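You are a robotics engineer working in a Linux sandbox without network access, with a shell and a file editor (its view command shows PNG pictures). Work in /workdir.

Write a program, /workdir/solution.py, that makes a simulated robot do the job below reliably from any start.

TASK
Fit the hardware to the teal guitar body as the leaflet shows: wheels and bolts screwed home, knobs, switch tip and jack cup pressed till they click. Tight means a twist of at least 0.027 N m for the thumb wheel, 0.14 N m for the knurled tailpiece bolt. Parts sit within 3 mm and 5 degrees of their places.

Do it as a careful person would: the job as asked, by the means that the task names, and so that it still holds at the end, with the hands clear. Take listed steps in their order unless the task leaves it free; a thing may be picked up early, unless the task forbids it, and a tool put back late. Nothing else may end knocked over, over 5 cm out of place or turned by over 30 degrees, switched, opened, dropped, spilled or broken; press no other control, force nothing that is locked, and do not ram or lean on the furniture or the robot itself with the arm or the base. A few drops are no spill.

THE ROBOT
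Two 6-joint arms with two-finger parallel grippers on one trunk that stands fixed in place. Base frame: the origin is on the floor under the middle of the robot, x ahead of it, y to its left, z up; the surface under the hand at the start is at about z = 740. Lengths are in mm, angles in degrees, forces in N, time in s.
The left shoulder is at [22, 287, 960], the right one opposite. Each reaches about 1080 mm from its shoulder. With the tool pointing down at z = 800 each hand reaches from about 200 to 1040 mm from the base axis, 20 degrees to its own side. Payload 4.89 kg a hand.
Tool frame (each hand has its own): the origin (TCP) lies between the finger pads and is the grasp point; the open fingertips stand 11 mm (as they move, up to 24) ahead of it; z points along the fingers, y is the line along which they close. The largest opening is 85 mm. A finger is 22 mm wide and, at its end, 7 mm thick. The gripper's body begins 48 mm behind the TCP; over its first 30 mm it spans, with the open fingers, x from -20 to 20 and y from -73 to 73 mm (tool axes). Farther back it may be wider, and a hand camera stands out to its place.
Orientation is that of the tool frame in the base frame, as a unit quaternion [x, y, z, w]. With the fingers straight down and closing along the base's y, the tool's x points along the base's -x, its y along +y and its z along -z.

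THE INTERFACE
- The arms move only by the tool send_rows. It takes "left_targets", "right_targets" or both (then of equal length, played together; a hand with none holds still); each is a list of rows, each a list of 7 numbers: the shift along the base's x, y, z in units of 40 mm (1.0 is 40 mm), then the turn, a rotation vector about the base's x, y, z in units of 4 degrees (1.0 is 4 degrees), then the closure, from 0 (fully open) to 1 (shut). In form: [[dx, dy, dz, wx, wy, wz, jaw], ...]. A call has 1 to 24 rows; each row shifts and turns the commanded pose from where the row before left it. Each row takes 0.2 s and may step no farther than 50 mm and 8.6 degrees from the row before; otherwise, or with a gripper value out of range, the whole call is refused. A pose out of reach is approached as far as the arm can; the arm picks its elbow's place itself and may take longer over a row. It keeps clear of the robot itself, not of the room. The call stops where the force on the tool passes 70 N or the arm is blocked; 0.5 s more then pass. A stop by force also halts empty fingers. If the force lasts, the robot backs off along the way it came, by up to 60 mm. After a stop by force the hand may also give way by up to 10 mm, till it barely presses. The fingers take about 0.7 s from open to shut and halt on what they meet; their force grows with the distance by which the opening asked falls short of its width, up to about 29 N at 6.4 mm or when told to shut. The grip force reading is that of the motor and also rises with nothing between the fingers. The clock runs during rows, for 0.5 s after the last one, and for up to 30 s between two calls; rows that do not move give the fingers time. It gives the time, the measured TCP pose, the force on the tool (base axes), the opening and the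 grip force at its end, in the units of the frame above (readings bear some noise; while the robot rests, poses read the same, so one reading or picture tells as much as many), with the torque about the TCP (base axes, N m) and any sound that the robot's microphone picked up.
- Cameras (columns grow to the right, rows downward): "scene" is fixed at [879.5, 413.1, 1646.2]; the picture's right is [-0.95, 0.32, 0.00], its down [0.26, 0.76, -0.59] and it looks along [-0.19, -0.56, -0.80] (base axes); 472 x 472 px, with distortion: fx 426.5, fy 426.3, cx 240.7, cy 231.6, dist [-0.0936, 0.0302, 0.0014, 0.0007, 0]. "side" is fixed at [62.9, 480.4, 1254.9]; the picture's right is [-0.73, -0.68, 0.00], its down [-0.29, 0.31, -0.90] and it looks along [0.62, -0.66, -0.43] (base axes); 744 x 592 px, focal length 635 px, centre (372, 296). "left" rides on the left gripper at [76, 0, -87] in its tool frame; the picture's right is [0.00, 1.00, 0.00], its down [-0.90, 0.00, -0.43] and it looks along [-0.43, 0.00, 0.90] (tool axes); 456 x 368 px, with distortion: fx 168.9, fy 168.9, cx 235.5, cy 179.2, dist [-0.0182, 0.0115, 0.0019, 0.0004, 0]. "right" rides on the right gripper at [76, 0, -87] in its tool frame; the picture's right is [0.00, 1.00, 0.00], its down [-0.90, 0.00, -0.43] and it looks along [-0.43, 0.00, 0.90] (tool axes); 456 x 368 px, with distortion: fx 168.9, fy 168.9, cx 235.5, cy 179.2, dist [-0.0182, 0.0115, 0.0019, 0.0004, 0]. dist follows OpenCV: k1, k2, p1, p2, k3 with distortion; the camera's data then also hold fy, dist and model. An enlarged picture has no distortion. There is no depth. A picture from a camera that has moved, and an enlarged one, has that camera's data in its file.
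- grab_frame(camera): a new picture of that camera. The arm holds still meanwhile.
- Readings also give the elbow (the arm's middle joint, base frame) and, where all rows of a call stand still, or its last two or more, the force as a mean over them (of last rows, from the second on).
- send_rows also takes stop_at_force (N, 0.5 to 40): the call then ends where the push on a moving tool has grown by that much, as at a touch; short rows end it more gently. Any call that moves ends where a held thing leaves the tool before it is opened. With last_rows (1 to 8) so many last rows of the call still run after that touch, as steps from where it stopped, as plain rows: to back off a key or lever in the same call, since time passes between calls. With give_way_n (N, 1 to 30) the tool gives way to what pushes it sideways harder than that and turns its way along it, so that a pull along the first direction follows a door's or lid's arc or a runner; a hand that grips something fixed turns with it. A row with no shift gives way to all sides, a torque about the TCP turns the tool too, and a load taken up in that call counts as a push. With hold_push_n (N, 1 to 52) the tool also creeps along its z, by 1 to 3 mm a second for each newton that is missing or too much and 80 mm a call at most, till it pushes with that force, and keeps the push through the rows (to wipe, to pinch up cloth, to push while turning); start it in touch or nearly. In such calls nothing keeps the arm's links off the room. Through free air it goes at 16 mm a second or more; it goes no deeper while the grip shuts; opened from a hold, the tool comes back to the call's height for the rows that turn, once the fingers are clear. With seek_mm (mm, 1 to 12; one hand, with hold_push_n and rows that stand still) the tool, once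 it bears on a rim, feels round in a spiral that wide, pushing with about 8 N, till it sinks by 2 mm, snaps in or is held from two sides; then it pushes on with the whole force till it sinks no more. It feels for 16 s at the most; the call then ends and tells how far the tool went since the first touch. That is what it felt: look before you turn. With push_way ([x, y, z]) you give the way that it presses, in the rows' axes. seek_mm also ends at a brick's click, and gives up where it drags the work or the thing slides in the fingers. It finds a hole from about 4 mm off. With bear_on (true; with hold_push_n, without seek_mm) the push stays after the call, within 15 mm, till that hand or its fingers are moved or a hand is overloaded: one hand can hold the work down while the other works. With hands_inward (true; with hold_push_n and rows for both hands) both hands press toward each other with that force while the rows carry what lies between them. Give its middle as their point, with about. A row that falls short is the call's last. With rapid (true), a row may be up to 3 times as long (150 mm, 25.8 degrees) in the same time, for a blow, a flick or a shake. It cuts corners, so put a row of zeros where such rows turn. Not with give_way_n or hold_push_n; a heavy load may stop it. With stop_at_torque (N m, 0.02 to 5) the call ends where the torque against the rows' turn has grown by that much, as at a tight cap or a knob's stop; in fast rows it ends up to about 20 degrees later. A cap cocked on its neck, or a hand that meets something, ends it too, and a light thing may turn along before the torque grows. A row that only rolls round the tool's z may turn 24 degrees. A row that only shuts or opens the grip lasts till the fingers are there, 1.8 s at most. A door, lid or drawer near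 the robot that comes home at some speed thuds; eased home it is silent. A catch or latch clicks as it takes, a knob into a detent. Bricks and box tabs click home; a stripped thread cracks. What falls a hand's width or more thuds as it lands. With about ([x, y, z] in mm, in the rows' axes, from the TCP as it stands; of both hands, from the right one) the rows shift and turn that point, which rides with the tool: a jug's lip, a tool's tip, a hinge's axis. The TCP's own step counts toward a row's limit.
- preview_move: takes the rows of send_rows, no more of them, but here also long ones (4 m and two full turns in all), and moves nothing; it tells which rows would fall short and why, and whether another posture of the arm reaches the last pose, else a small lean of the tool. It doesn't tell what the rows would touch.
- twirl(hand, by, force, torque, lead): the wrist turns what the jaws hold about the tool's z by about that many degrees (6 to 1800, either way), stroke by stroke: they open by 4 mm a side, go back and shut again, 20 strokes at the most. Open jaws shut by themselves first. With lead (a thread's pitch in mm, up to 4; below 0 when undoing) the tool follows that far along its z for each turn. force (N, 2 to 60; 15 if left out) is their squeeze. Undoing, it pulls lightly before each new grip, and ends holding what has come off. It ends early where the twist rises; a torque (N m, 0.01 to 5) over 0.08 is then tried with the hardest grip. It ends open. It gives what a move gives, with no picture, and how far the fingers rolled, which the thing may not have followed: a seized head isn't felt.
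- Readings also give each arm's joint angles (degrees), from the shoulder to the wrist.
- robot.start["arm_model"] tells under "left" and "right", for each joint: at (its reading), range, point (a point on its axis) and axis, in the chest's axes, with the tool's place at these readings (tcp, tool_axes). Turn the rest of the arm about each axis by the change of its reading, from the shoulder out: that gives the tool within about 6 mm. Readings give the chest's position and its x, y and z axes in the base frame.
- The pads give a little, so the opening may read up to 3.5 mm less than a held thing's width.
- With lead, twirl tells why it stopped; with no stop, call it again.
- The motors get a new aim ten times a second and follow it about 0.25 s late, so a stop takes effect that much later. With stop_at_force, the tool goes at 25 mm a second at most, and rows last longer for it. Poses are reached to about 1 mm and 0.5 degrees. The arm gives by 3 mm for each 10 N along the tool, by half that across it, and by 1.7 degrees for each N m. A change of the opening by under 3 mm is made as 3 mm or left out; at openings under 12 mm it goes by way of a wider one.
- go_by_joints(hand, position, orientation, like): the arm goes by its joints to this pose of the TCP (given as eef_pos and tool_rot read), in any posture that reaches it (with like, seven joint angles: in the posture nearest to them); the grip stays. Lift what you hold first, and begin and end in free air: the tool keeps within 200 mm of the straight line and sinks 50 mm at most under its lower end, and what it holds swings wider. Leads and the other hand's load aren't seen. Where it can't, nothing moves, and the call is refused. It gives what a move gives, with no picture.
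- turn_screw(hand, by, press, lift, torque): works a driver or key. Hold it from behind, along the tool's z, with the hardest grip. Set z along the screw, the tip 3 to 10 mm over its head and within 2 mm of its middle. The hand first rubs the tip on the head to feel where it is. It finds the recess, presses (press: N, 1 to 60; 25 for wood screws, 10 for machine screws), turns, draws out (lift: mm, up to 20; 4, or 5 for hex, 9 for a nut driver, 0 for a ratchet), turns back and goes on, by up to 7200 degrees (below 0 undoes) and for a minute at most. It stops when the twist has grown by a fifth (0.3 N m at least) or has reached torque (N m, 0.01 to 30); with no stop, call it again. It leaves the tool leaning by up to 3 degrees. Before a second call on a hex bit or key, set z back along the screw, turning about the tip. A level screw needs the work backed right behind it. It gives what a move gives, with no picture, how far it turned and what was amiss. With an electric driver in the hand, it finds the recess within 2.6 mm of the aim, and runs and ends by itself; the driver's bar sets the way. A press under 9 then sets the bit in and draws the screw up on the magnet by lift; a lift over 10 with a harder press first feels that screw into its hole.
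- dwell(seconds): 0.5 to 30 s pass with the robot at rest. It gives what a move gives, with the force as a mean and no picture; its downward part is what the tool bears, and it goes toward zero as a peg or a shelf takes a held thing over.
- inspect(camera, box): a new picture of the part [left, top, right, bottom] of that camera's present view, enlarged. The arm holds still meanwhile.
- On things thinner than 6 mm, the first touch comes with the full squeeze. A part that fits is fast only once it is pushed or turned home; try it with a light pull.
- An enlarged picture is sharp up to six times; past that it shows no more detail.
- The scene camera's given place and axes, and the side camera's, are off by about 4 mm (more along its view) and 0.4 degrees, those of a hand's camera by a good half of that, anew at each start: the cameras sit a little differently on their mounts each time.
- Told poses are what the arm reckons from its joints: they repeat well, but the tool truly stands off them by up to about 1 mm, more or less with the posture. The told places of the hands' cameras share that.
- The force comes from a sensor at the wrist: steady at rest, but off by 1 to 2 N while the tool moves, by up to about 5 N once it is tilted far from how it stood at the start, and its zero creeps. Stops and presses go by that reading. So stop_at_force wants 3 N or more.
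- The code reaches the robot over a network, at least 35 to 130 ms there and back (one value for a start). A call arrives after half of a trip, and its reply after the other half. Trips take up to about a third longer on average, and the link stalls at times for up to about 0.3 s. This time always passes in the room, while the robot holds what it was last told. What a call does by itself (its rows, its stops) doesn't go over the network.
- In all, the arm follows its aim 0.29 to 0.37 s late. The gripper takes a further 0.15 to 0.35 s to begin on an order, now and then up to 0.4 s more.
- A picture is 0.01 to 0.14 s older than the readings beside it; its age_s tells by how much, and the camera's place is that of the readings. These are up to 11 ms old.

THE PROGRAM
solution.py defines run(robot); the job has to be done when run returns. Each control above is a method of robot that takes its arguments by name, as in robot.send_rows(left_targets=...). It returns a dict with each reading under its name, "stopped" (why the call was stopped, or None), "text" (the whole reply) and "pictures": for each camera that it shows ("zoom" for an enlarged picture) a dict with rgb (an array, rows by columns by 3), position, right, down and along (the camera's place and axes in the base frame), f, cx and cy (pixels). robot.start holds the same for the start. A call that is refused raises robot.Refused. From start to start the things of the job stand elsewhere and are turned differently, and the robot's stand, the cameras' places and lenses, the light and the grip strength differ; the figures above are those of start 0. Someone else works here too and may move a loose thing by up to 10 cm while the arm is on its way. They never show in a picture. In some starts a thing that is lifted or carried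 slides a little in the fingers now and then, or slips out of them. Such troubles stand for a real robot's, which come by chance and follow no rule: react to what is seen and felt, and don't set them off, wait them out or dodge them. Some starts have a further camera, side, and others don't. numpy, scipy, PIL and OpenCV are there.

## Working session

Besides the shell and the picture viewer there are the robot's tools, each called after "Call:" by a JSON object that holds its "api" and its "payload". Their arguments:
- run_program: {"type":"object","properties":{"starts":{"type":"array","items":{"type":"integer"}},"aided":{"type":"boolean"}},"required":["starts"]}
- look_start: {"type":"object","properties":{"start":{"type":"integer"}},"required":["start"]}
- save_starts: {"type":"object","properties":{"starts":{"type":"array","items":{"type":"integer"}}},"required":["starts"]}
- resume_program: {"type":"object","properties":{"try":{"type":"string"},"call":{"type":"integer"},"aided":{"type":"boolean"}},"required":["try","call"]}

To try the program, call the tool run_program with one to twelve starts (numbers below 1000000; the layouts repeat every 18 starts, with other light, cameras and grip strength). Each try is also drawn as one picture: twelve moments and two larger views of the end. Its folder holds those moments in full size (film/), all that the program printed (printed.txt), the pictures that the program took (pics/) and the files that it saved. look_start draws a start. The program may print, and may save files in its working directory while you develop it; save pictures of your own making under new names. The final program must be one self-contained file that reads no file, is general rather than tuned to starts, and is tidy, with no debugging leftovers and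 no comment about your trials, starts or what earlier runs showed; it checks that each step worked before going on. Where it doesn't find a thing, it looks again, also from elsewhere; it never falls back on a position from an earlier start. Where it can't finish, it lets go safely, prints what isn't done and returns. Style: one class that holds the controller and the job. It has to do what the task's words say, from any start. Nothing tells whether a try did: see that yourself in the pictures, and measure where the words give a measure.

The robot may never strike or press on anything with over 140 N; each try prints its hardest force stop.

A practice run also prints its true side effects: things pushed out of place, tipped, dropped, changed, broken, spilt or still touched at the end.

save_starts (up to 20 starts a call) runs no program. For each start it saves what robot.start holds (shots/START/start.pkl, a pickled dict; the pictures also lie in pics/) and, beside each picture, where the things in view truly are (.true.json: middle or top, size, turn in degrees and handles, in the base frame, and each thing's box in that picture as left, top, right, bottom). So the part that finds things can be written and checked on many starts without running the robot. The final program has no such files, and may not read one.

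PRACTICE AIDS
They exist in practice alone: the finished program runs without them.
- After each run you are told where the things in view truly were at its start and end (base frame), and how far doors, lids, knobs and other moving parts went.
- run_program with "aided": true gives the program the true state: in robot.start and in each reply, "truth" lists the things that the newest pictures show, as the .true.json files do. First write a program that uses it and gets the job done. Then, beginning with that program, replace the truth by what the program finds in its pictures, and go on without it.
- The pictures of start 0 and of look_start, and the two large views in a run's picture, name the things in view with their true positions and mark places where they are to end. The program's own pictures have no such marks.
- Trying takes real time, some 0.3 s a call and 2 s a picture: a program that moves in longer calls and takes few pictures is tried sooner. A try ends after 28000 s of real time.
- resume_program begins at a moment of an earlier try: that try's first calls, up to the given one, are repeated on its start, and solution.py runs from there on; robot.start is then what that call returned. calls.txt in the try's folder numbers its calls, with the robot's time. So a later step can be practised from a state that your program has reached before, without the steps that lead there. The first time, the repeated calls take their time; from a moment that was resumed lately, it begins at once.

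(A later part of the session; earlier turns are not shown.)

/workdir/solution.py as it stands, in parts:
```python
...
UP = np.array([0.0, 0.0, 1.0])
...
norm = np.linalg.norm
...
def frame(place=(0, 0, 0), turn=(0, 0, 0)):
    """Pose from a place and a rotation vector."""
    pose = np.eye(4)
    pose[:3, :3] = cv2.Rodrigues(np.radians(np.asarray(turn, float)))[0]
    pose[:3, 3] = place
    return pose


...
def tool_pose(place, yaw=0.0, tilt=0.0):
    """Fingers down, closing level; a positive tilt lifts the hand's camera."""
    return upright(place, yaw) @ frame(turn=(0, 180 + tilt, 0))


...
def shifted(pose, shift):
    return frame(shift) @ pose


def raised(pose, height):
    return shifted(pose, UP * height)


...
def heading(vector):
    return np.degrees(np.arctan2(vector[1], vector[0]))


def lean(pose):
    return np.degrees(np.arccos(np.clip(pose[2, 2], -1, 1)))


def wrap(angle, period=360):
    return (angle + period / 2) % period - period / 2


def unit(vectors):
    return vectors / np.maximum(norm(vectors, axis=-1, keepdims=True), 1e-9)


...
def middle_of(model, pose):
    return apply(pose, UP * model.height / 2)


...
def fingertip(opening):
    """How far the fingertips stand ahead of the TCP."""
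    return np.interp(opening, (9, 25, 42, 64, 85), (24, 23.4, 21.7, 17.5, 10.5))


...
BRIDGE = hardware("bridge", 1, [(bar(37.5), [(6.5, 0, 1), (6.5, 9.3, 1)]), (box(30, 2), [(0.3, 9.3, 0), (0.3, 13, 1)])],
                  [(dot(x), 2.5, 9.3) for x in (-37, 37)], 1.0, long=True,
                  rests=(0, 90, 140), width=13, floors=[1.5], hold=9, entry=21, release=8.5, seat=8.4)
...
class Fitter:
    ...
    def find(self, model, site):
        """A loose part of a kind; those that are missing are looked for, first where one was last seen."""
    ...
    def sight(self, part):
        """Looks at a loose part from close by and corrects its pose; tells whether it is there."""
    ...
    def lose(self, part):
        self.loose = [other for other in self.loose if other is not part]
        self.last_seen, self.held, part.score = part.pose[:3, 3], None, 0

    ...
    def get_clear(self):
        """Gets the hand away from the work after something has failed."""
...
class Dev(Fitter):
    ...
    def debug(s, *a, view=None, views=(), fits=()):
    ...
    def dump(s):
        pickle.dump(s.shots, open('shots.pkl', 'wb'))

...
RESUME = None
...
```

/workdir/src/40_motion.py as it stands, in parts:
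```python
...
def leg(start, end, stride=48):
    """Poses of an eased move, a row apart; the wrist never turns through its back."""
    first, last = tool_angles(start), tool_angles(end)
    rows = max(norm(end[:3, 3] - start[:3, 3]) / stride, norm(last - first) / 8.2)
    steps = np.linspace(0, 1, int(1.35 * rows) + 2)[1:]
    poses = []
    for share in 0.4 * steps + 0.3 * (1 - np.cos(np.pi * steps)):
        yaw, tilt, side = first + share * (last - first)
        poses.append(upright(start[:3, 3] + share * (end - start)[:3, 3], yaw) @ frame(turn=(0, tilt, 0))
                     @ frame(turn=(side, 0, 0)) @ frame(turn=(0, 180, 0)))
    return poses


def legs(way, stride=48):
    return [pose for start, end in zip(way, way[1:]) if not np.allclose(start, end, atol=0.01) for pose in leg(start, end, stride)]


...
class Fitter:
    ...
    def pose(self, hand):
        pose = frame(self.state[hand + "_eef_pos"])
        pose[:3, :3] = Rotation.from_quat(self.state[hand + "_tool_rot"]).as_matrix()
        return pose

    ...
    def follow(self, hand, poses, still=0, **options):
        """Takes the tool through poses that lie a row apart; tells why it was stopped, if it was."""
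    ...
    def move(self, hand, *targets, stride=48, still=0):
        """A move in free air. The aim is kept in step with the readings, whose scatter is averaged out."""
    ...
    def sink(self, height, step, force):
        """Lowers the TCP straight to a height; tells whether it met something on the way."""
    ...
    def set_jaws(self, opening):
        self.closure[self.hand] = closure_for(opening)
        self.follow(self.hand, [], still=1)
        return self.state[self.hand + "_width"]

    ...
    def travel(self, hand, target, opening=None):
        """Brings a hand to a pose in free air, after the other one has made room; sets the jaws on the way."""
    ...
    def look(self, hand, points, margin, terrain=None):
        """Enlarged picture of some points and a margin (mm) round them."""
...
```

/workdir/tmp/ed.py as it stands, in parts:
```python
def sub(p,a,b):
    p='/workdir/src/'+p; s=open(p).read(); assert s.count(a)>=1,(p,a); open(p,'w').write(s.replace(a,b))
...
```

```bash
cd /workdir; cat src/50_handling.py
```

```text
    # ---- planning

    def room_for(self, terrain, tool, width, opening):
        return clearance(terrain, apply(tool, hand_points(width, opening))) > 0.3

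    def works_at(self, hand, terrain, tool, width, opening):
        """Whether a hand can come down to a pose and work its fingers there."""
        return (abs(tool_angles(tool)[0]) < 165 and self.room_for(terrain, tool, width, opening)
                and self.reaches(hand, tool) and self.reaches(hand, raised(tool, LIFT + 10)))

    def delivery(self, hand, terrain, part, goals):
        """The one of these poses in which a hand can best leave a part that it holds, or None."""
        for goal in sorted(goals, key=lambda goal: -round((goal @ inv(part.in_hand))[1, 1], 2)):
            tool = goal @ inv(part.in_hand)
            if lean(tool) > 180 - part.model.steepest and self.works_at(hand, terrain, tool, part.width, part.width + 6):
                return goal
        return None

    def way_to(self, part, terrain, goals, plain=False, near=False):
        """Hand, grasp and opening with which a part can be taken to one of the goals, or None."""
        stances, options = {goal[2, :3].round(2).tobytes(): goal for goal in goals}.values(), []
        for grasp in grasps(part) if goals else ():
            in_hand = gripped(part, grasp.tool)
            slant = min(180 - lean(goal @ inv(in_hand)) for goal in stances)
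            if slant < 21 and not grasp.awry if plain else slant < part.model.steepest:
                cost = grasp.cost + slant + 30 * sum(alike(grasp.tool, tool) for tool in self.failed)
                options += [(cost + extra + (12 if near else 4) * (hand != self.hand), hand, grasp, in_hand, min(grasp.span + gap, 85))
                            for hand in HANDS for gap, extra in ((14, 0), (6, 12))]
        for _, hand, grasp, in_hand, opening in sorted(options, key=lambda option: option[0]):
            held = SimpleNamespace(model=part.model, in_hand=in_hand, width=grasp.width)
            if (self.works_at(hand, terrain, grasp.tool, grasp.width, opening) and self.delivery(hand, terrain, held, goals) is not None
                    and self.route(hand, raised(grasp.tool, LIFT), opening)):
                return SimpleNamespace(hand=hand, tool=grasp.tool, width=grasp.width, opening=opening, goals=goals, final=plain)
        return None

    def spares(self, part, terrain, stances, yaws=range(0, 360, 15)):
        """Poses in which a part can be left in one of these stances on a vacant place on the body, the nearest first."""
        places = sorted((self.body @ frame((*at, 0)) for at in SPARE_PLACES), key=lambda place: norm((place - part.pose)[:2, 3]))
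        poses = [place @ upright((0, 0, 0), yaw) @ stance for place in places for yaw in yaws for stance in stances
                 if part is self.held or norm((place - part.pose)[:2, 3]) > 25 or abs(lean(stance) - lean(part.pose)) > 10]
        maps = [grown(terrain, side * (12 if part.model.long else 3)) for side in (-1, 1)]
        return [pose for pose in poses
                if all(abs(ground(heights, apply(pose, part.model.points[::5])) - self.body[2, 3]).max() < 1 for heights in maps)]

    def stages(self, part, terrain):
        """Sets of poses on the spare places that bring a part nearer to standing free, the best first."""
        model, side = part.model, 90 * round(lean(part.pose) / 90)
        yield (standing := self.spares(part, terrain, [frame(UP * max(0.5 - model.floors[0], 0))]))
        if model.long and side:
            for gap, turn in itertools.product((0, 2, 4, 6, 9), (62,) if side > 90 else (62, 55)):
                yield self.spares(part, terrain, [raised(resting(model, way * (side - turn), 0), gap) for way in (-1, 1)])
        for tilt in (tilt for tilt in model.rests if tilt % 180 and not model.long):
            for pose in self.spares(part, terrain, [resting(model, tilt, 0)], (120, -120, 90, -90)):
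                if self.way_to(SimpleNamespace(model=model, pose=pose), terrain, standing):
                    yield [pose, pose @ upright((0, 0, 0), 180)]
        if side:
            yield self.spares(part, terrain, [resting(model, way * side, 0) for way in (-1, 1)])

    def plan(self, part, site, near):
        """How to take a part: straight to its site if that can be done, or else a stage nearer to that; or None."""
        terrain = self.terrain(part)
        plans = itertools.chain([self.way_to(part, terrain, site_goals(part.model, site), True, near)] if lean(part.pose) < 10 else [],
                                (self.way_to(part, terrain, goals, False, near) for goals in self.stages(part, terrain)))
        return next(filter(None, plans), None)

    # ---- handling

    def sight(self, part):
        """Looks at a loose part from close by and corrects its pose; tells whether it is there."""
        model, lying = part.model, 45 < lean(part.pose) < 135 and not part.model.long
        view = self.look(self.hand, apply(part.pose, model.points), 14, self.terrain(part))
        yaws = range(-12, 13, 3) if model.long else range(-20, 21, 10) if lying else [0]
        fits = [locate([view], model, [swivelled(part.pose, UP * model.height / 2, end + yaw) for yaw in yaws],
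                       14, play(model, part.pose)) for end in ((0, 180) if lying else (0,))]
        pose, score = max(fits, key=lambda fit: fit[1])
        if play(model, part.pose) == FREE_PLAY:
            pose, score = likeliest([view], model, [pose, *fit_rests([view], model, part.pose)])
        self.debug("sight", model.name, (pose - part.pose)[:3, 3], lean(pose), score, view=view, fits=[(model, pose)])
        if score > model.clear - 0.05:
            part.pose = pose
        return score > model.clear - 0.05

    def lose(self, part):
        self.loose = [other for other in self.loose if other is not part]
        self.last_seen, self.held, part.score = part.pose[:3, 3], None, 0

    def drag(self, part):
        """Draws a part that can't be taken toward open ground, with the shut fingers lightly on its top."""
        terrain, points = self.terrain(part), apply(part.pose, part.model.points)
        middle = middle_of(part.model, part.pose)
        top = np.r_[middle[:2], points[norm((points - middle)[:, :2], axis=1) < part.model.width * 0.6, 2].max()]
        higher = (terrain > points[:, 2].min() + 4).astype(np.uint8)
        room = cv2.distanceTransform(1 - higher, cv2.DIST_L2, 3)

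        def gain(shift):
            stays_up = ground(terrain, middle + shift * 1.3) > ground(terrain, middle) - 4
            return stays_up * sum(np.percentile(ground(room, points + shift * share), 10) for share in (0.25, 0.5, 1))

        shifts = sorted((apply(upright((0, 0, 0), yaw), (35, 0, 0)) for yaw in range(0, 360, 20)), key=gain, reverse=True)
        for shift, tilt, yaw, hand in itertools.product(shifts[:4], (0, 20, -20, 40), (0, 45, -45, 90, -90, 135, -135), HANDS):
            tool = tool_pose(top, yaw, tilt) @ frame((11 * np.sign(tilt), 0, -fingertip(0)))
            if all(self.works_at(hand, terrain, shifted(tool, shift * share), 0, 0) for share in (0, 0.5, 1)):
                self.debug("drag", hand, top, shift, tilt, yaw)
                self.travel(hand, raised(tool, 15), 0)
                self.sink(tool[2, 3] - 3, 1.5, 3)
                self.follow(hand, leg(self.aim[hand], shifted(self.aim[hand], shift), 5), stop_at_force=8)
                return self.rise(20)
        raise Trouble("there is no way to take it")

    def approach(self, part, site):
        """Brings a hand over a part; gives a plan for it that a close look has borne out."""
        for attempt in range(4):
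            plan, expected = self.plan(part, site, attempt > 0), part.pose
            if plan is None:
                self.drag(part)
                raise Trouble("it lies too awkwardly")
            self.debug("plan", plan.hand, tool_angles(plan.tool), plan.tool[:3, 3], plan.opening, plan.final, lean(plan.goals[0]))
            self.travel(plan.hand, raised(plan.tool, LIFT), plan.opening)
            if not self.sight(part):
                self.doubtful.append(part)
                raise Trouble("it is no longer there")
            plan.tool = part.pose @ inv(expected) @ plan.tool
            if (norm(turn_between(expected, part.pose)) < 6
                    and self.room_for(self.terrain(part), raised(plan.tool, 0.5), plan.width, plan.opening)):
                return plan
        raise Trouble("it does not lie still")

    def close_on(self, part, plan):
        """Comes down on a part and shuts the fingers on it, once more if they had to turn it first."""
        hand, tool = self.hand, plan.tool
        self.failed.append(tool)
        self.move(hand, raised(tool, 30), raised(tool, 14), stride=25)
        for last in (False, False, False, True):
            if self.sink(tool[2, 3], 3.5, 5):
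                if self.pose(hand)[2, 3] > tool[2, 3] + 3.5:
                    raise Trouble("the fingers met something")
                self.rise(1.2)
            width = self.set_jaws(0)
            if last or width < plan.width + 1.2 and self.pose(hand)[2, 3] < self.aim[hand][2, 3] + 2:
                break
            self.set_jaws(width + 7)
            self.aim[hand] = self.pose(hand)
        if not -4.5 < width - plan.width < 3:
            self.set_jaws(plan.opening)
            raise Trouble("the fingers did not close on it")
        self.failed.pop()
        part.in_hand, part.width = gripped(part, self.pose(hand)), plan.width

    def take(self, part, site):
        """Picks a part up and gives the plan that was followed. If that fails, the part has to be found anew."""
        try:
            self.close_on(part, plan := self.approach(part, site))
        except Trouble:
            self.lose(part)
            raise
        self.held = part
        self.rise(25, 10)
        return plan

    def still_held(self):
        return self.state[self.hand + "_width"] > self.held.width - 5

    def check_hold(self):
        """Measures how the held part sits between the fingers; tells whether it could be made out."""
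        part, tool = self.held, self.pose(self.hand)
        model, expected = part.model, tool @ part.in_hand
        if not self.still_held():
            raise Trouble("it slipped out of the fingers")
        view = self.look(self.hand, apply(expected, model.points), 6)
        thin = model.height < 6
        spread = (2, 1, 0.7, 1 + 3 * thin, 2, 2 * model.long)
        pose, score = locate([view], model, [expected], 7, spread)
        slid = [raised(expected, -drop) @ frame(turn=(roll, tilt, 0)) for drop in range(-2, 9, 2)
                for tilt in range(-12, 13, 4) for roll in (range(-15, 16, 5) if thin else [0])]
        other, other_score = locate([view], model, slid, 7, spread, 6)
        self.debug("   slid", (inv(expected) @ other)[:3, 3], turn_between(np.eye(4), inv(expected) @ other), other_score, score)
        if other_score > score + 0.08:
            pose, score = other, other_score
        self.debug("hold", model.name, (inv(expected) @ pose)[:3, 3], turn_between(np.eye(4), inv(expected) @ pose), score, view=view, fits=[(model, pose)])
        if score > 0.35:
            part.in_hand = inv(tool) @ pose
        return score > 0.35

    def sight_site(self, site, feature):
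        """Pose of a site, from a close look at the feature that stands there."""
        view = self.look(self.hand, apply(site, feature.points), 8)
        view.screens += [placed(planes, self.pose(self.hand) @ self.held.in_hand) for planes in self.held.model.hulls]
        pose, score = locate([view], feature, [site], 10, (3, 3, 0.5, 0, 0, 1 * self.held.model.long))
        self.debug("site", (pose - site)[:3, 3], turn_between(site, pose)[2], score, view=view, fits=[(feature, pose)])
        if score < 0.35:
            raise Trouble("its site is not to be seen")
        if norm((pose - site)[:2, 3]) > 3:
            self.body = shifted(self.body, (*(pose - site)[:2, 3], 0))
        return pose

    def bring(self, site, feature):
        """Carries the held part to just over its site."""
        part, hand, model = self.held, self.hand, self.held.model
        goal = self.delivery(hand, self.terrain(part), part, site_goals(model, site))
        if goal is None:
            self.set_aside()
            raise Trouble("its site is out of reach")
        hover = raised(goal @ inv(part.in_hand), max(model.entry + 18, 40) - model.release)
        aside = hover[:3, 1] * (model.width / 2 + 32) if model.long else np.cross(hover[:3, 1], UP) * 12
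        self.travel(hand, next((pose for pose in (shifted(hover, aside), shifted(hover, -aside)) if self.reaches(hand, pose)), hover))
        if not self.check_hold():
            self.set_aside()
            raise Trouble("it sits badly in the fingers")
        entry = raised(self.sight_site(site, feature) @ inv(site) @ goal @ inv(part.in_hand), model.entry - model.release)
        self.move(hand, raised(entry, max(14, 34 - model.entry)), raised(entry, 3), stride=20)

    def foot(self):
        """Height of the held part's foot over the body."""
        return (self.pose(self.hand) @ self.held.in_hand)[2, 3] - self.body[2, 3]

    def let_go(self):
        part, self.held = self.held, None
        part.pose = self.pose(self.hand) @ part.in_hand
        self.set_jaws(part.width + 6)

    def set_down(self, goals):
        """Leaves the held part in one of these poses on the body, to be taken anew. A long part left on its edge falls over."""
        part, hand = self.held, self.hand
        goal = self.delivery(hand, self.terrain(part), part, goals)
        if goal is None:
            raise Trouble("there is no place to set it down")
        self.travel(hand, raised(goal @ inv(part.in_hand), 40))
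        self.check_hold()
        tool, gap = goal @ inv(part.in_hand), apply(goal, part.model.points)[:, 2].min() - self.body[2, 3]
        self.move(hand, raised(tool, 10), stride=20)
        self.sink(tool[2, 3] - 3 * (gap < 0.5), 1.5, 3)
        self.let_go()
        part.pose = raised(goal, -gap)
        self.move(hand, self.aim[hand] @ frame(-UP * 25), stride=10)
        if play(part.model, goal) == FREE_PLAY:
            self.lose(part)

    def set_aside(self):
        """Gets rid of the held part on a spare place."""
        part, terrain = self.held, self.terrain(self.held)
        part.pose = self.pose(self.hand) @ part.in_hand
        self.set_down(next((goals for goals in self.stages(part, terrain) if self.delivery(self.hand, terrain, part, goals) is not None), []))

    def fetch(self, model, site):
        """Takes a part, if need be by way of the spare places, so that it can go straight to its site."""
        for _ in range(5):
            plan = self.take(self.find(model, site), site)
            if plan.final:
                return
            self.set_down(plan.goals)
        raise Trouble("there is no good hold on it")
```

```bash
cd /workdir; cat src/60_job.py; cat tmp/ed.py tmp/lg.sh tmp/ev.sh tmp/rs.sh tmp/off.py
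```

```text
    # ---- the steps

    def lower(self, model, feel):
        """Lowers the held part onto its site; where it stops on the rim, feel has it feel for its way."""
        hand = self.hand
        depth = self.pose(hand)[2, 3] - self.foot() + model.release - 1.5
        self.sink(depth, 1.5, 4)
        self.debug("foot", model.name, self.foot())
        if model.release + 2.5 < self.foot() < model.entry - 1.5:
            self.sink(depth, 1.5, 8)
            self.debug("foot again", model.name, self.foot())
        elif feel and model.release + 2.5 < self.foot() < model.entry + 2.5:
            self.follow(hand, [], still=3, hold_push_n=6, seek_mm=3, push_way=[0, 0, -1])
            self.aim[hand] = self.pose(hand)
            self.debug("felt", model.name, self.foot())
        if not self.still_held():
            raise Trouble("it slipped out of the fingers")
        if self.foot() > model.release + 2.5:
            return False
        if model.push:
            self.sink(depth + model.seat - model.release - 0.3 * model.push, 1.5, model.push)
            self.debug("pushed", self.foot(), self.clicked)
        return True

    def put_on(self, model, at, feature):
        """Brings a part to its site and lets it go there."""
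        if not self.held:
            self.fetch(model, self.body @ frame((*at, 0)))
        self.clicked = False
        for feel in (False, True, True):
            self.bring(self.body @ frame((*at, 0)), feature)
            if self.lower(model, feel):
                part = self.held
                self.let_go()
                self.lose(part)
                return
        self.set_aside()
        raise Trouble("it does not go onto its site")

    def upright_over(self, point, width, opening, yaws=range(-150, 151, 15)):
        """A hand and its upright pose with the fingertips at a point."""
        terrain = self.terrain()
        yaws = sorted(yaws, key=lambda yaw: abs(yaw - tool_angles(self.aim[self.hand])[0]))
        for hand, yaw in itertools.product(sorted(HANDS, key=lambda hand: hand != self.hand), yaws):
            tool = tool_pose(point + UP * fingertip(width), yaw)
            if self.works_at(hand, terrain, tool, width, opening):
                return hand, tool
        raise Trouble("its site is out of reach")

    def on_site(self, model, at):
        """Looks at a site from above; gives the pose of the part that is on it, or None."""
        site, opening = self.body @ frame((*at, 0)), model.width + 6
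        hand, tool = self.upright_over(apply(site, UP * 52), opening, opening)
        self.travel(hand, tool, opening)
        view = self.look(hand, apply(raised(site, model.seat), model.points), 10, self.terrain())
        top = model.release if model.pitch or model.clicks else model.seat
        poses = [raised(site, height) for height in np.arange(model.seat, top + 5, 2.0)]
        pose, score = locate([view], model, poses, 5, (1, 1, 3, 0, 0, 1 * model.long))
        offset = (inv(site) @ pose)[:3, 3]
        self.debug("on site", model.name, offset, turn_between(site, pose)[2], score, view=view, fits=[(model, pose)])
        there = score > model.clear and norm(offset[:2]) < model.slack and model.seat - 3 < offset[2] < top + 3
        return pose if there else None

    def tighten(self, model, idle):
        """Rolls the gripping fingers on in small steps; tells whether the part then bore its twist."""
        most = 0
        for _ in range(10):
            self.follow(self.hand, rolls(self.aim[self.hand], 3), still=2)
            most = max(most, self.state[self.hand + "_torque"][2] - idle)
            if most > model.twist + 0.07:
                break
        self.debug("tighten", most)
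        return most > model.twist + 0.025

    def screw(self, model, pose):
        """Screws a part home in half turns. The open fingers go back above it, clear of its neighbours."""
        point = np.array([*pose[:2, 3], self.body[2, 3] + model.seat + model.hold - 5.2])
        hand, tool = self.upright_over(point, model.width, model.width + 5, [90 + wrap(heading(self.body[:3, 0]), 90)])
        self.travel(hand, raised(tool, 20), model.width + 5)
        for _ in range(int(2 * (model.release - model.seat) / model.pitch) + 6):
            if self.sink(tool[2, 3], 5, 4) and self.pose(hand)[2, 3] > tool[2, 3] + 2.5:
                raise Trouble("the fingers met something")
            if abs(self.set_jaws(0) - model.width) > 3:
                raise Trouble("the fingers did not close on it")
            idle = self.state[hand + "_torque"][2]
            tight = self.follow(hand, rolls(self.aim[hand], 180), stop_at_torque=0.09) and self.tighten(model, idle)
            self.set_jaws(model.width + 5)
            above = raised(self.aim[hand], 13)
            if tight:
                return self.move(hand, above)
            self.follow(hand, [above, above] + rolls(above, tool_angles(above)[0] - tool_angles(tool)[0]))
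            self.move(hand, raised(tool, 13), still=1)
        raise Trouble("it does not get tight")

    def press(self, model, pose):
        """Presses a part with the shut fingers, ever harder, till it clicks."""
        hand, tool = self.upright_over(apply(pose, UP * (model.height + 8)), 0, 0)
        self.set_jaws(0)
        self.travel(hand, tool, 0)
        home = self.body[2, 3] + model.seat + model.height + fingertip(0)
        for force in (18, 28, 38):
            self.sink(home - 0.3 * force - 3, 1.5, force)
            self.debug("press", force, self.pose(hand)[2, 3] - home, self.clicked)
            if self.clicked:
                return
        if self.pose(hand)[2, 3] > home + 1:
            raise Trouble("it does not click home")

    def fit(self, model, at, feature, again):
        """One step of the leaflet. When it is tried again, the part may be on its site already."""
        self.clicked, pose = False, None
        if again and not self.held:
            pose = self.on_site(model, at)
            if pose is None and self.fitted and self.fitted[-1][1] is TAILPIECE and self.on_site(TAILPIECE, (0, 0)) is None:
                self.last_seen = apply(self.body, self.fitted.pop()[0])
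                raise Trouble("the tailpiece has shifted")
        if pose is None:
            self.put_on(model, at, feature)
            pose = self.on_site(model, at)
        if pose is None:
            raise Trouble("it is not on its site")
        if model.pitch:
            self.screw(model, pose)
        if model.clicks and not self.clicked:
            self.press(model, pose)
        if model.pitch or model.clicks:
            pose = self.on_site(model, at)
            if pose is None or pose[2, 3] > self.body[2, 3] + model.seat + 2.5:
                raise Trouble("it is not home")
        self.fitted.append(((*at, model.seat), model))
        self.last_seen, self.doubtful, self.failed = None, [], []

    def get_clear(self):
        """Gets the hand away from the work after something has failed."""
        if self.held and not self.still_held():
            self.held.pose = self.pose(self.hand)
            self.lose(self.held)
        if not self.held and self.closure[self.hand] == 1:
            self.set_jaws(self.state[self.hand + "_width"] + 6)
        if self.pose(self.hand)[2, 3] < self.body[2, 3] + 120:
            self.rise(40)

    def recover(self, attempt):
        self.get_clear()
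        self.find_body()
        if self.held and attempt > 1:
            self.set_aside()

    # ---- the job

    def get_ready(self):
        if self.body is None:
            self.glimpse_body()
        self.find_body()
        self.mat = raised(self.body, MAT_HEIGHT - BODY_HEIGHT)
        self.find_bounds()
        for hand in HANDS[::-1]:
            if hand not in self.calibrated:
                self.calibrate(hand)
        self.survey(LOOKOUTS)
        if self.tray is None:
            self.loose = []
            self.survey(MORE_LOOKOUTS + LOOKOUTS)
        self.ready = True

    def work(self):
        """Takes the steps in their order, each with several attempts."""
        attempt = failures = 0
        while len(self.fitted) < len(STEPS):
            try:
                if not self.ready:
                    self.get_ready()
                    attempt = 0
                self.debug("=== step", STEPS[len(self.fitted)][0].name, attempt)
                if attempt:
                    self.recover(attempt)
                self.fit(*STEPS[len(self.fitted)], again=attempt > 0)
                attempt = 0
            except (Trouble, self.robot.Refused) as trouble:
                self.debug("TROUBLE", str(trouble))
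                attempt, failures = attempt + 1, failures + 1
                if attempt == ATTEMPTS or failures == 4 * ATTEMPTS:
                    raise

    def let_go_safely(self):
        """Puts down what is still held: on a spare place, or else on whatever is under it."""
        with suppress(Trouble, self.robot.Refused):
            self.get_clear()
            if self.held:
                self.set_aside()
        if self.held:
            self.sink(TABLE, 3, 3)
            self.let_go()

    def run(self):
        try:
            self.work()
        except (Trouble, self.robot.Refused) as trouble:
            left = [model.name for model, _, _ in STEPS[len(self.fitted):]]
            print(f"Stopped at the {left[0]}: {trouble}. Not done: {', '.join(left)}.")
            if self.hand:
                self.let_go_safely()
        for hand in sorted(HANDS, key=lambda hand: hand != self.hand):
            with suppress(Trouble, self.robot.Refused):
                self.park(hand)
def sub(p,a,b):
    p='/workdir/src/'+p; s=open(p).read(); assert s.count(a)>=1,(p,a); open(p,'w').write(s.replace(a,b))
def between(p,a,b,new):
    p='/workdir/src/'+p; s=open(p).read(); i=s.index(a); j=s.index(b,i) if b else len(s); open(p,'w').write(s[:i]+new+s[j:])
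#!/bin/bash
# lg.sh run [from-pattern] [to-pattern]
grep -v -e '^  #' -e '^    ' -e ' enter' -e '^ tray' -e 'holes' runs/$1*/log.txt | sed -n "/${2:-.}/,/${3:-XXXX}/p" | sed 's/np.float64//g; s/  */ /g' | cut -c1-${W:-150}
#!/bin/bash
W=${W:-140} tmp/lg.sh $1 "$2" "$3" | grep -e DROPPED -e TROUBLE -e examine -e "=== step" -e drag -e plan -e sight $4 | grep -v "on purpose" | uniq
#!/bin/bash
./build.sh /workdir/runs/$1/snap_$2.pkl
import glob,pickle,sys,os
exec("".join(open(f).read() for f in sorted(glob.glob("/workdir/src/*.py"))+["/workdir/tmp/dev.py"]))
def snap(run,call=None,step=None):
    d=glob.glob(f'/workdir/runs/{run}*')[0]
    if call is None: call=int([l for l in open(d+'/log.txt') if '=== step '+step in l][0].split()[-1])
    p=pickle.Unpickler(open(f'{d}/snap_{call}.pkl','rb')); p.persistent_load=lambda k: globals()[k]
    v,start=p.load(); s=Fitter.__new__(Fitter); vars(s).update(v); s.solved={}; s.failed=[]; s.doubtful=[]; s.robot=SimpleNamespace(start=start)
    s.state={'chest position':[0,0,960],'right_width':85,'left_width':85}
    for h in HANDS: s.state[h+'_eef_pos']=s.aim[h][:3,3]; s.state[h+'_tool_rot']=Rotation.from_matrix(s.aim[h][:3,:3]).as_quat()
    s.debug=lambda *a,**k: print(*a)
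    return s
```

```bash
cd /workdir; ls runs | tail -30; for r in runs/023*; do grep -B4 -H "steps farther" $r/log.txt | cut -c1-220 | head -12; done
```

```text
019_start59
019_start60
019_start61
019_start62
019_start64
019_start65
020_start56
021_start56
022_start72
022_start73
022_start75
022_start81
022_start84
022_start85
022_start86
022_start87
022_start88
022_start89
023_start102
023_start103
023_start104
023_start105
023_start106
023_start107
023_start90
023_start91
023_start93
023_start94
023_start95
023_start99
runs/023_start103/log.txt-  #211 t409/1 l 2  [703.0, 139.8, 795.0] [0.1, 0.1, 0.0] F[0.1, 0.4, 1.0] Tz0.01 w34.1 g0.1 
runs/023_start103/log.txt-  #212 t411/2 l 5 {'stop_at_force': 5} [703.4, 139.9, 780.8] [0.1, 0.1, 0.0] F[0.1, 0.6, 0.9] Tz0.03 w34.1 g0.1 
runs/023_start103/log.txt-  #213 t413/2 l 1  [703.2, 139.9, 780.6] [0.1, -0.2, 0.1] F[0.1, 0.6, 0.5] Tz0.03 w19.9 g36.4 
runs/023_start103/log.txt-  #214 t414/3 l 4  [703.1, 139.9, 804.9] [0.1, -0.2, 0.1] F[-0.3, 0.9, -0.1] Tz0.01 w19.9 g36.9 
runs/023_start103/log.txt: TROUBLE row 9 steps farther than a row can; nothing moved
runs/023_start90/log.txt-  #56 t113/2 r 2  [797.9, -475.5, 783.2] [37.8, 35.1, -0.2] F[-2.6, -2.6, 0.0] Tz0.04 w66.7 g0.0 
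runs/023_start90/log.txt-  #57 t115/3 r 5 {'stop_at_force': 5} [798.1, -475.6, 769.2] [37.8, 35.0, -0.2] F[-2.5, -2.8, -0.3] Tz0.03 w66.7 g0.1 
runs/023_start90/log.txt-  #58 t117/5 r 1  [798.0, -475.7, 770.0] [37.9, 34.9, -0.1] F[-3.3, -3.7, 2.6] Tz-0.01 w35.3 g41.9 
runs/023_start90/log.txt-  #59 t119/3 r 4  [797.7, -475.7, 794.3] [37.9, 34.9, -0.1] F[-3.0, -2.9, -2.5] Tz0.02 w35.3 g41.5 
runs/023_start90/log.txt: TROUBLE row 23 steps farther than a row can; nothing moved
runs/023_start99/log.txt- DROPPED tumbling thumb wheel [ 658.13 -115.36  837.03]
runs/023_start99/log.txt- TROUBLE dropped on purpose
runs/023_start99/log.txt- === step thumb wheel 1 call 276
runs/023_start99/log.txt-  #277 t504/1 r 3  [672.0, -100.2, 874.1] [-59.8, -19.3, -50.8] F[0.7, -1.8, -0.9] Tz-0.14 w44.8 g0.0 right hand out of reach, approached as far as the arm can: row 2 (row 2: joint 3 at its end (
runs/023_start99/log.txt: TROUBLE row 6 steps farther than a row can; nothing moved
```

```bash
cd /workdir; W=200 tmp/lg.sh 023_start106 "step bridge" | head -90; cat tmp/shots.py
```

```text
 === step bridge 0 call 463
 plan right [ -3.5 -35. -0. ] [ 561.18 -438.59 767.19] 27.0 False 0.0
[83] sight bridge [-1.42 0.9 -0.38] 0.0 0.88
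[84] hold bridge [ 1.75 0.04 -0.19] [-0.13 -0.07 -0.41] 0.7
 plan right [-0.08 -0. 0. ] [ 639.85 -209.49 810.35] 27.0 True 0.0
[85] sight bridge [ 0.02 0.02 -0.27] 0.0 0.9
 DROPPED bridge [658.5 -95.2 848.6]
 TROUBLE dropped on purpose
 === step bridge 1 call 483
[86] body [-0.05 -0.08 0.05] -0.05 0.68 0.81
[87] on site bridge [-0.61 -3.63 7.92] -0.98 0.09
[88] survey [658.5 -95.2 740. ]
[90] examine bridge [ 641.7 -207.37 792.17] 90.0 0.57 1.44
 plan right [-1.05 0. 0. ] [ 641.7 -207.37 815.64] 27.0 False 35.0
[91] sight bridge [-0.19 -0.38 -0.72] 90.0 0.8
[92] hold bridge [-5.76 -5.81 -0.34] [-0.39 0.39 -1.87] 0.84
[93] survey [670.03 -6.34 740. ]
[95] examine bridge [662.58 -3.27 792.42] 90.0 0.55 1.41
 plan right [ 2.47 0. -0. ] [662.58 -3.27 815.89] 27.0 False 35.0
[96] sight bridge [ 2.34 -0.35 -0.13] 90.0 0.76
[97] hold bridge [-2.46 -6.39 -0.24] [-0.37 0.17 -1.64] 0.85
[98] survey [670.03 -6.34 740. ]
[100] examine bridge [665.07 -4.79 791.81] 90.0 0.53 1.57
 plan right [ 0.78 -0. -0. ] [665.07 -4.79 815.28] 27.0 False 35.0
[101] sight bridge [-0.36 -0.22 -0.41] 90.0 0.74
[102] hold bridge [-1.66 0.29 -0.41] [-0.33 0.43 1.43] 0.79
[103] survey [670.03 -6.34 740. ]
[105] examine bridge [669.13 1.25 791.81] 90.0 0.56 1.5
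 plan right [-0.28 -0. 0. ] [669.13 1.25 815.28] 27.0 False 35.0
[106] sight bridge [-0.31 -0.31 -0.36] 90.0 0.77
[107] hold bridge [-6.11 -5.98 -0.38] [-0.26 0.31 -1.78] 0.84
[108] survey [670.03 -6.34 740. ]
[110] examine bridge [663.99 -4.2 791.22] 90.0 0.57 1.5
 plan right [ 4.12 -0. -0. ] [663.99 -4.2 814.69] 27.0 False 35.0
[111] sight bridge [-0.06 -0.23 -0.19] 90.0 0.78
[112] hold bridge [-0.86 0.44 -0.52] [-0.26 0.44 0.79] 0.79
 TROUBLE there is no good hold on it
 === step bridge 2 call 597
[113] body [-0.14 -0.07 0.22] -0.04 0.66 0.8
[114] on site bridge [-0.6 -5.14 12.82] 0.35 0.07
[115] survey [670.03 -6.34 740. ]
[117] examine bridge [669.23 0.81 791.73] 90.0 0.56 1.4
 plan right [ 0.24 -0. -0. ] [669.23 0.81 815.2 ] 27.0 False 35.0
[118] sight bridge [-0.32 -0.54 -0.3 ] 90.0 0.76
[119] hold bridge [-4.62 -5.49 -0.43] [-0.07 0.4 -2.93] 0.87
[120] survey [669.88 -6.4 740. ]
[122] examine bridge [663.96 -5.26 791.89] 90.0 0.58 1.29
 plan right [-1.54 -0. 0. ] [663.96 -5.26 815.36] 27.0 False 35.0
[123] sight bridge [ 0.09 -0.46 -0.42] 90.0 0.83
[124] hold bridge [-5.36 -5.9 -0.3 ] [-0.44 0.19 -2.2 ] 0.86
[125] survey [669.88 -6.4 740. ]
[127] examine bridge [665. -3.92 791.49] 90.0 0.55 1.4
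 plan right [ 2.2 -0. -0. ] [665. -3.92 814.96] 27.0 False 35.0
[128] sight bridge [-0.25 -0.51 -0.15] 90.0 0.85
[129] hold bridge [-5.19 -5.76 -0.31] [-0.54 0.05 -2.05] 0.85
[130] survey [669.88 -6.4 740. ]
[132] examine bridge [666.05 17.36 791.31] 90.0 0.53 1.47
 plan right [ 0.01 -0. -0. ] [666.05 17.36 814.78] 27.0 False 35.0
[133] sight bridge [-0.19 -0.58 -0.18] 90.0 0.75
[134] hold bridge [ 0.01 -0.01 -0.12] [-0.33 -0.07 0.88] 0.71
[135] survey [669.88 1.06 740. ]
[137] examine bridge [669.6 -7.26 791.64] 90.0 0.51 1.56
 plan right [-1.28 -0. 0. ] [669.6 -7.26 815.11] 27.0 False 35.0
[138] sight bridge [-0.05 -0.17 -0.37] 90.0 0.78
[139] hold bridge [ 2.83 -0.75 0.22] [-0.35 -0.26 -1.54] 0.76
 TROUBLE there is no good hold on it
 === step bridge 3 call 711
[140] body [ 0.04 -0. -0.03] -0.03 0.67 0.81
[141] on site bridge [ 1.03 -4.69 10.5 ] -0.45 0.08
[142] survey [669.88 1.06 740. ]
[144] examine bridge [666.08 -12.26 791.54] 132.62 0.74 1.7
 plan right [0.6 0.16 0. ] [666.15 -12.26 815.01] 51.91 False 35.0
[145] sight bridge [-0.1 0.41 0.45] 140.0 0.62
 plan right [ 0.43 -5. -0. ] [664.07 -11.26 815.76] 49.43 False 118.0
[146] sight bridge [ 0.02 -0.25 0.05] 140.0 0.65
[147] hold bridge [ 4.19 -10.02 -1.83] [ 0.65 0.34 -0.45] 0.65
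[148] survey [669.91 3.07 740. ]
[150] examine bridge [666.27 -6.81 791.4 ] 90.0 0.5 1.5
 plan right [ 5.34 -0. -0. ] [666.27 -6.81 814.87] 27.0 False 35.0
[151] sight bridge [-0.11 -0.43 -0.21] 90.0 0.78
[152] hold bridge [ 9.87 -9. -0.29] [-1.08 -0.58 1.03] 0.81
[153] survey [669.91 1.06 740. ]
[155] examine bridge [659.92 4.62 791.48] 90.0 0.54 1.57
 plan right [-1.17 0. 0. ] [659.92 4.62 814.95] 27.0 False 35.0
[156] sight bridge [-0.19 -0.33 -0.26] 90.0 0.76
[157] hold bridge [ 1.2 -0.27 -0.13] [-0.29 -0.01 -0.23] 0.75
[158] survey [669.91 1.06 740. ]
[160] examine bridge [669.48 -5.15 791.45] 90.0 0.52 1.5
 plan right [ 1.81 -0. -0. ] [669.48 -5.15 814.92] 27.0 False 35.0
[161] sight bridge [ 0.06 -0.48 -0.47] 90.0 0.78
exec(open('/workdir/tmp/lib.py').read())
TOP_HOLE = shape([], [(dot(), 4.5, 13)], 0.5)
def load(d): return pickle.load(open(glob.glob(f'runs/{d}*/shots.pkl')[0],'rb'))
def view_of(e): return make_view(dict(rgb=e['rgb'],f=e['focal'],cx=e['centre'][0],cy=e['centre'][1]),e['pose'],e['screens'])
if __name__=='__main__':
    S=load(sys.argv[1]); n=int(sys.argv[2]); k=float(sys.argv[3]); ids=[]
    for a in sys.argv[4:] or ['0-999']:
        if a[0].isdigit(): b=a.split('-'); ids+=[i for i in range(int(b[0]),int(b[-1])+1) if i<len(S)]
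        else: ids+=[i for i,e in enumerate(S) if a in e['name']]
    ims=[]
    for i in ids:
        e=S[i]; v=view_of(e); im=cv2.resize(v.rgb,None,fx=k,fy=k,interpolation=cv2.INTER_CUBIC)
        for m,p in e['fits']: draw(v,globals()[m],p,im,k)
        cv2.putText(im,f"{i} {e['name']}",(3,14),0,.5,(255,255,0),1); ims.append(im)
    sheet(ims,'tmp/a.png',n)
```

```bash
cd /workdir; python tmp/shots.py 023_start106 3 1.1 91 92 97 102 107 134; grep -A9 "^\[92\]" runs/023_start106/log.txt | cut -c1-200;  grep -A9 "^\[102\]" runs/023_start106/log.txt | cut -c1-200
```

```text
[92] hold bridge [-5.76 -5.81 -0.34] [-0.39  0.39 -1.87] 0.84
  #506 t913/2 r 2  [664.7, -26.6, 828.1] [1.0, 1.2, 54.5] F[1.9, -3.1, 2.1] Tz0.22 w12.9 g35.1 
  #507 t915/3 r 7 {'stop_at_force': 3} [664.8, -26.6, 818.5] [1.0, 1.3, 54.5] F[1.9, -3.0, 2.1] Tz0.25 w12.9 g34.9 
  #508 t916/2 r 1  [664.8, -26.6, 818.6] [1.0, 1.2, 54.5] F[1.9, -2.5, 2.5] Tz0.25 w18.6 g0.1 
  #509 t918/1 r 4  [665.3, -46.7, 832.2] [1.0, 1.2, 54.5] F[2.1, -2.5, 2.9] Tz0.24 w18.6 g0.1 
  #510 t919/1 r 1  [665.0, -46.6, 849.8] [1.0, 1.3, 54.5] F[1.5, -1.9, 1.9] Tz0.21 w18.6 g0.1 
  #511 t921/2 r 10  [694.0, -6.2, 1070.7] [0.2, 0.2, -0.1] F[0.0, -0.2, 0.5] Tz0.0 w85.1 g0.0 
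    off [-1.02 -0.06  0.58] [-0.11  0.23  0.23]
[93] survey [670.03  -6.34 740.  ]
  #516 t930/6 r 11  [662.0, -2.4, 922.8] [-59.7, 0.1, -0.2] F[0.7, 0.9, 1.6] Tz0.0 w85.1 g0.1 
[102] hold bridge [-1.66  0.29 -0.41] [-0.33  0.43  1.43] 0.79
  #550 t1042/2 r 3  [668.6, -21.2, 824.1] [-1.1, -0.6, 54.8] F[1.0, -3.4, 2.5] Tz0.15 w12.9 g34.6 
  #551 t1044/3 r 7 {'stop_at_force': 3} [668.1, -21.0, 814.9] [-1.1, -0.6, 54.8] F[1.6, -2.6, 2.5] Tz0.24 w12.9 g35.0 
  #552 t1046/2 r 1  [668.3, -20.9, 814.0] [-1.1, -0.6, 54.8] F[1.7, -2.5, 2.7] Tz0.24 w18.6 g0.0 
  #553 t1047/2 r 4  [667.9, -42.0, 828.2] [-1.1, -0.6, 54.8] F[1.2, -3.0, 2.1] Tz0.18 w18.6 g0.2 
  #554 t1048/1 r 1  [667.9, -42.1, 849.9] [-1.1, -0.6, 54.8] F[2.0, -2.8, 2.3] Tz0.25 w18.6 g0.0 
  #555 t1051/3 r 11  [695.4, -6.1, 1070.9] [0.1, 0.2, 0.0] F[-0.1, 0.7, 0.9] Tz-0.02 w85.1 g0.1 
    off [0.38 0.04 0.78] [-0.    0.23  0.11]
[103] survey [670.03  -6.34 740.  ]
  #560 t1058/5 r 11  [668.0, 1.9, 913.9] [-60.1, -0.0, -0.3] F[0.2, 0.8, 0.9] Tz0.0 w85.1 g0.1 
```

View /workdir/tmp/a.png

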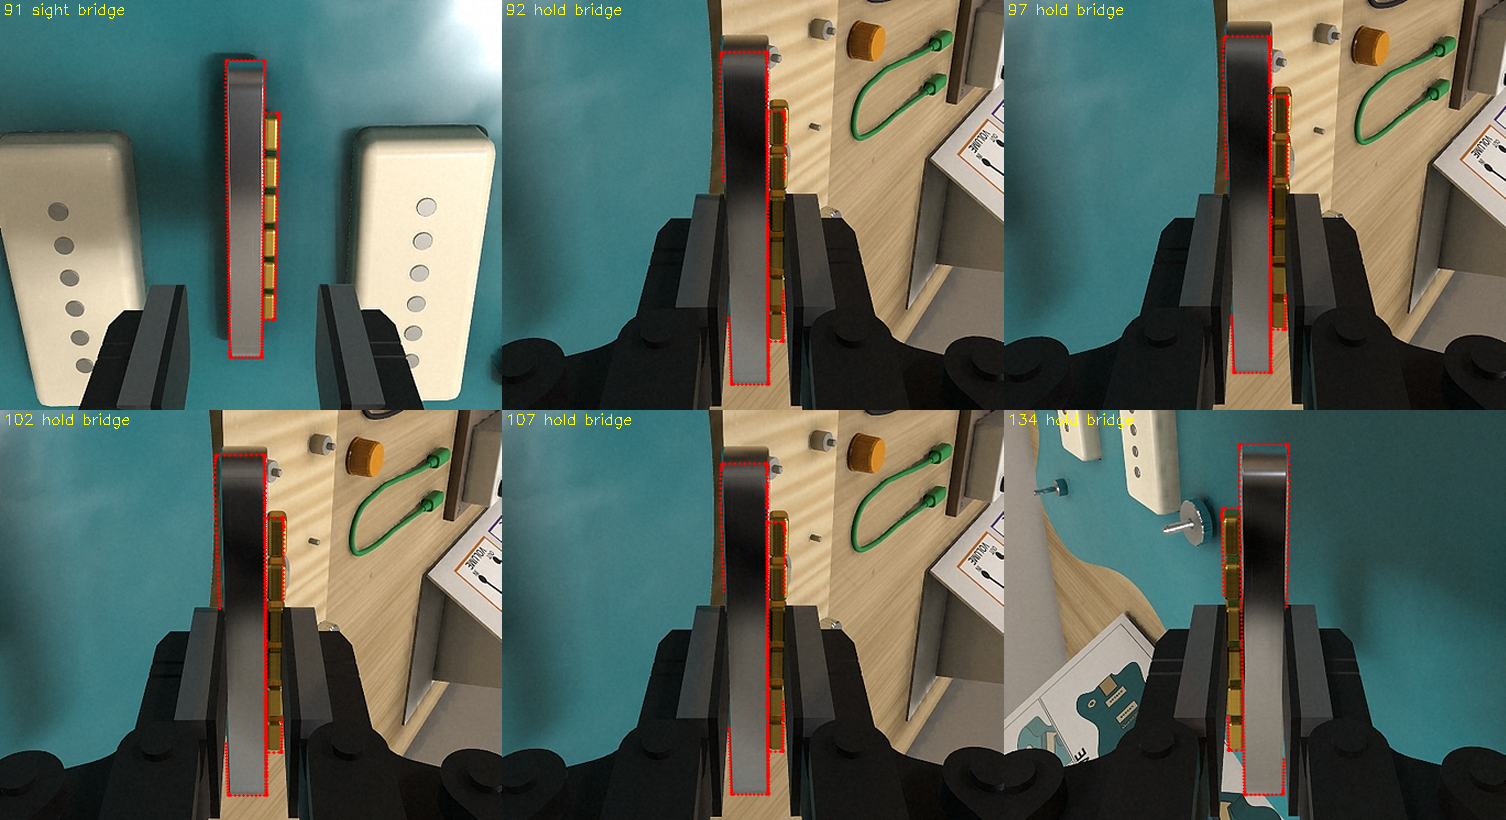

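```bash
cd /workdir; cp -r src tmp/src_023; cat > tmp/e1.py <<'EOF'
exec(open('/workdir/tmp/ed.py').read())
sub('40_motion.py', """    rows = max(norm(end[:3, 3] - start[:3, 3]) / stride, norm(last - first) / 8.2)
""", """    yawed, tilted, leant = abs(last - first)
    rows = max(norm(end[:3, 3] - start[:3, 3]) / stride, np.hypot(yawed + leant, tilted) / 8.2)
""")
EOF
python tmp/e1.py
cat > tmp/exp1.py <<'EOF'

def run(robot):
    s = Dev(robot, RESUME)
    try:
        s.get_clear()
        site = s.body @ frame((0, -46, 0))
        for height, rise in VARIANTS:
            part = s.find(BRIDGE, site)
            print('lean', lean(part.pose), middle_of(BRIDGE, part.pose), [t for t in s.robot.truth if 'bridge' in str(t.get('name'))][:1])
            if lean(part.pose) < 10: break
            middle = middle_of(BRIDGE, part.pose); way = unit(-part.pose[:3, 2] * (1, 1, 0))
            yaw = wrap(heading(way) - 90, 180)
            s.travel(s.hand, tool_pose(middle + UP * 65, yaw), 30); s.sight(part)
            middle = middle_of(BRIDGE, part.pose); way = unit(-part.pose[:3, 2] * (1, 1, 0))
            yaw = wrap(heading(way) - 90, 180)
            tool = tool_pose(np.r_[middle[:2], 785 + height + fingertip(0)] - way * 17, yaw)
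            s.set_jaws(0); s.move(s.hand, raised(tool, 25), raised(tool, 8), still=1); s.sink(tool[2, 3], 2, 4)
            s.debug('at', view=s.look(s.hand, middle, 50))
            a = shifted(s.aim[s.hand], way * 7); b = shifted(a, way * 14 + UP * rise)
            s.follow(s.hand, legs([s.aim[s.hand], a], 3))
            s.debug('at', view=s.look(s.hand, middle, 50))
            s.follow(s.hand, legs([a, b], 3))
            s.debug('at', view=s.look(s.hand, middle, 50))
            s.rise(30); s.lose(part)
        print([t for t in s.robot.truth if 'bridge' in str(t.get('name'))][:1])
    except Exception as e:
        import traceback
        print('CRASH', repr(e)[:100]); traceback.print_exc(file=s.robot.f)
    s.robot.f.flush(); s.dump()
VARIANTS = [(2, 12), (9.5, 5), (9.5, 0), (5, 8)]
EOF
tmp/rs.sh 023_start106 597; cat tmp/exp1.py >> solution.py
```

```text
(no output)
```

Call:
{"api": "resume_program", "payload": {"try": "023_start106", "call": 597, "aided": true}}

```text
start 106: the program ran to its end; ended at 1299 s after 81 calls; force stops 0; side effects: none; picture: runs/024_start106/film.png
truly, at the start (base frame, mm): cream pickup middle [738.0, -464.0, 754.0], turned -125.0 degrees; cream pickup middle [885.0, -481.0, 754.0], turned 114.0 degrees; six-saddle bridge middle [569.0, -438.0, 746.0], turned -93.0 degrees; tailpiece middle [547.0, -511.0, 746.0], turned -61.0 degrees; cream switch ring middle [632.0, 145.0, 765.0], turned -90.0 degrees; thumb wheel middle [680.0, 170.0, 766.0], turned -90.0 degrees; knurled tailpiece bolt middle [795.0, 170.0, 758.0], turned -90.0 degrees; orange ribbed knob middle [588.0, 217.0, 748.0], turned -112.0 degrees; black ribbed knob middle [504.0, 246.0, 748.0], turned 142.0 degrees; thumb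 wheel middle [692.0, 132.0, 758.0], turned -96.0 degrees; knurled tailpiece bolt middle [795.0, 120.0, 758.0], turned -90.0 degrees; orange ribbed knob middle [710.0, 253.0, 748.0], turned -114.0 degrees; black ribbed knob middle [501.0, 118.0, 748.0], turned 18.0 degrees; cream switch tip middle [650.0, 74.0, 745.0], turned -10.0 degrees; jack cup middle [735.0, 120.0, 759.0], turned -90.0 degrees; black lead middle [569.0, 316.0, 743.0]
truly, at the end (base frame, mm): cream pickup middle [660.0, -162.0, 783.0], turned -90.0 degrees; cream pickup middle [660.0, -258.0, 783.0], turned 91.0 degrees; six-saddle bridge middle [670.0, -33.0, 791.0], turned 91.0 degrees; tailpiece middle [547.0, -511.0, 746.0], turned -61.0 degrees; cream switch ring middle [632.0, 145.0, 765.0], turned -90.0 degrees; thumb wheel middle [697.0, -120.0, 790.0], turned -178.0 degrees; knurled tailpiece bolt middle [795.0, 170.0, 758.0], turned -90.0 degrees; orange ribbed knob middle [588.0, 217.0, 748.0], turned -112.0 degrees; black ribbed knob middle [504.0, 246.0, 748.0], turned 142.0 degrees; thumb wheel middle [623.0, -120.0, 790.0], turned -119.0 degrees; knurled tailpiece bolt middle [795.0, 120.0, 758.0], turned -90.0 degrees; orange ribbed knob middle [710.0, 253.0, 748.0], turned -114.0 degrees; black ribbed knob middle [501.0, 118.0, 748.0], turned 18.0 degrees; cream switch tip middle [650.0, 74.0, 745.0], turned -10.0 degrees; jack cup middle [735.0, 120.0, 759.0], turned -90.0 degrees; teal guitar body middle [660.0, -172.0, 775.0], turned -90.0 degrees
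lean 90.0 [669.54   0.57 791.92] [{'name': 'six-saddle bridge', 'centre': [669.0, 1.0, 791.0], 'size': [13.0, 88.0, 13.0], 'yaw': 90.0, 'tilt': 90, 'foot_top_z': [785.0, 798.0]}]
lean 90.0 [669.15  -7.87 792.09] [{'name': 'six-saddle bridge', 'centre': [669.0, -7.0, 791.0], 'size': [13.0, 88.0, 13.0], 'yaw': 90.0, 'tilt': 90, 'foot_top_z': [785.0, 798.0]}]
lean 90.0 [669.2  -12.08 792.02] [{'name': 'six-saddle bridge', 'centre': [669.0, -12.0, 791.0], 'size': [13.0, 88.0, 13.0], 'yaw': 91.0, 'tilt': 90, 'foot_top_z': [785.0, 798.0]}]
lean 90.0 [669.4  -25.2  791.57] [{'name': 'six-saddle bridge', 'centre': [670.0, -25.0, 791.0], 'size': [13.0, 88.0, 13.0], 'yaw': 91.0, 'tilt': 90, 'foot_top_z': [785.0, 798.0]}]
[{'name': 'six-saddle bridge', 'centre': [670.0, -33.0, 791.0], 'size': [13.0, 88.0, 13.0], 'yaw': 91.0, 'tilt': 90, 'foot_top_z': [785.0, 798.0]}]
```

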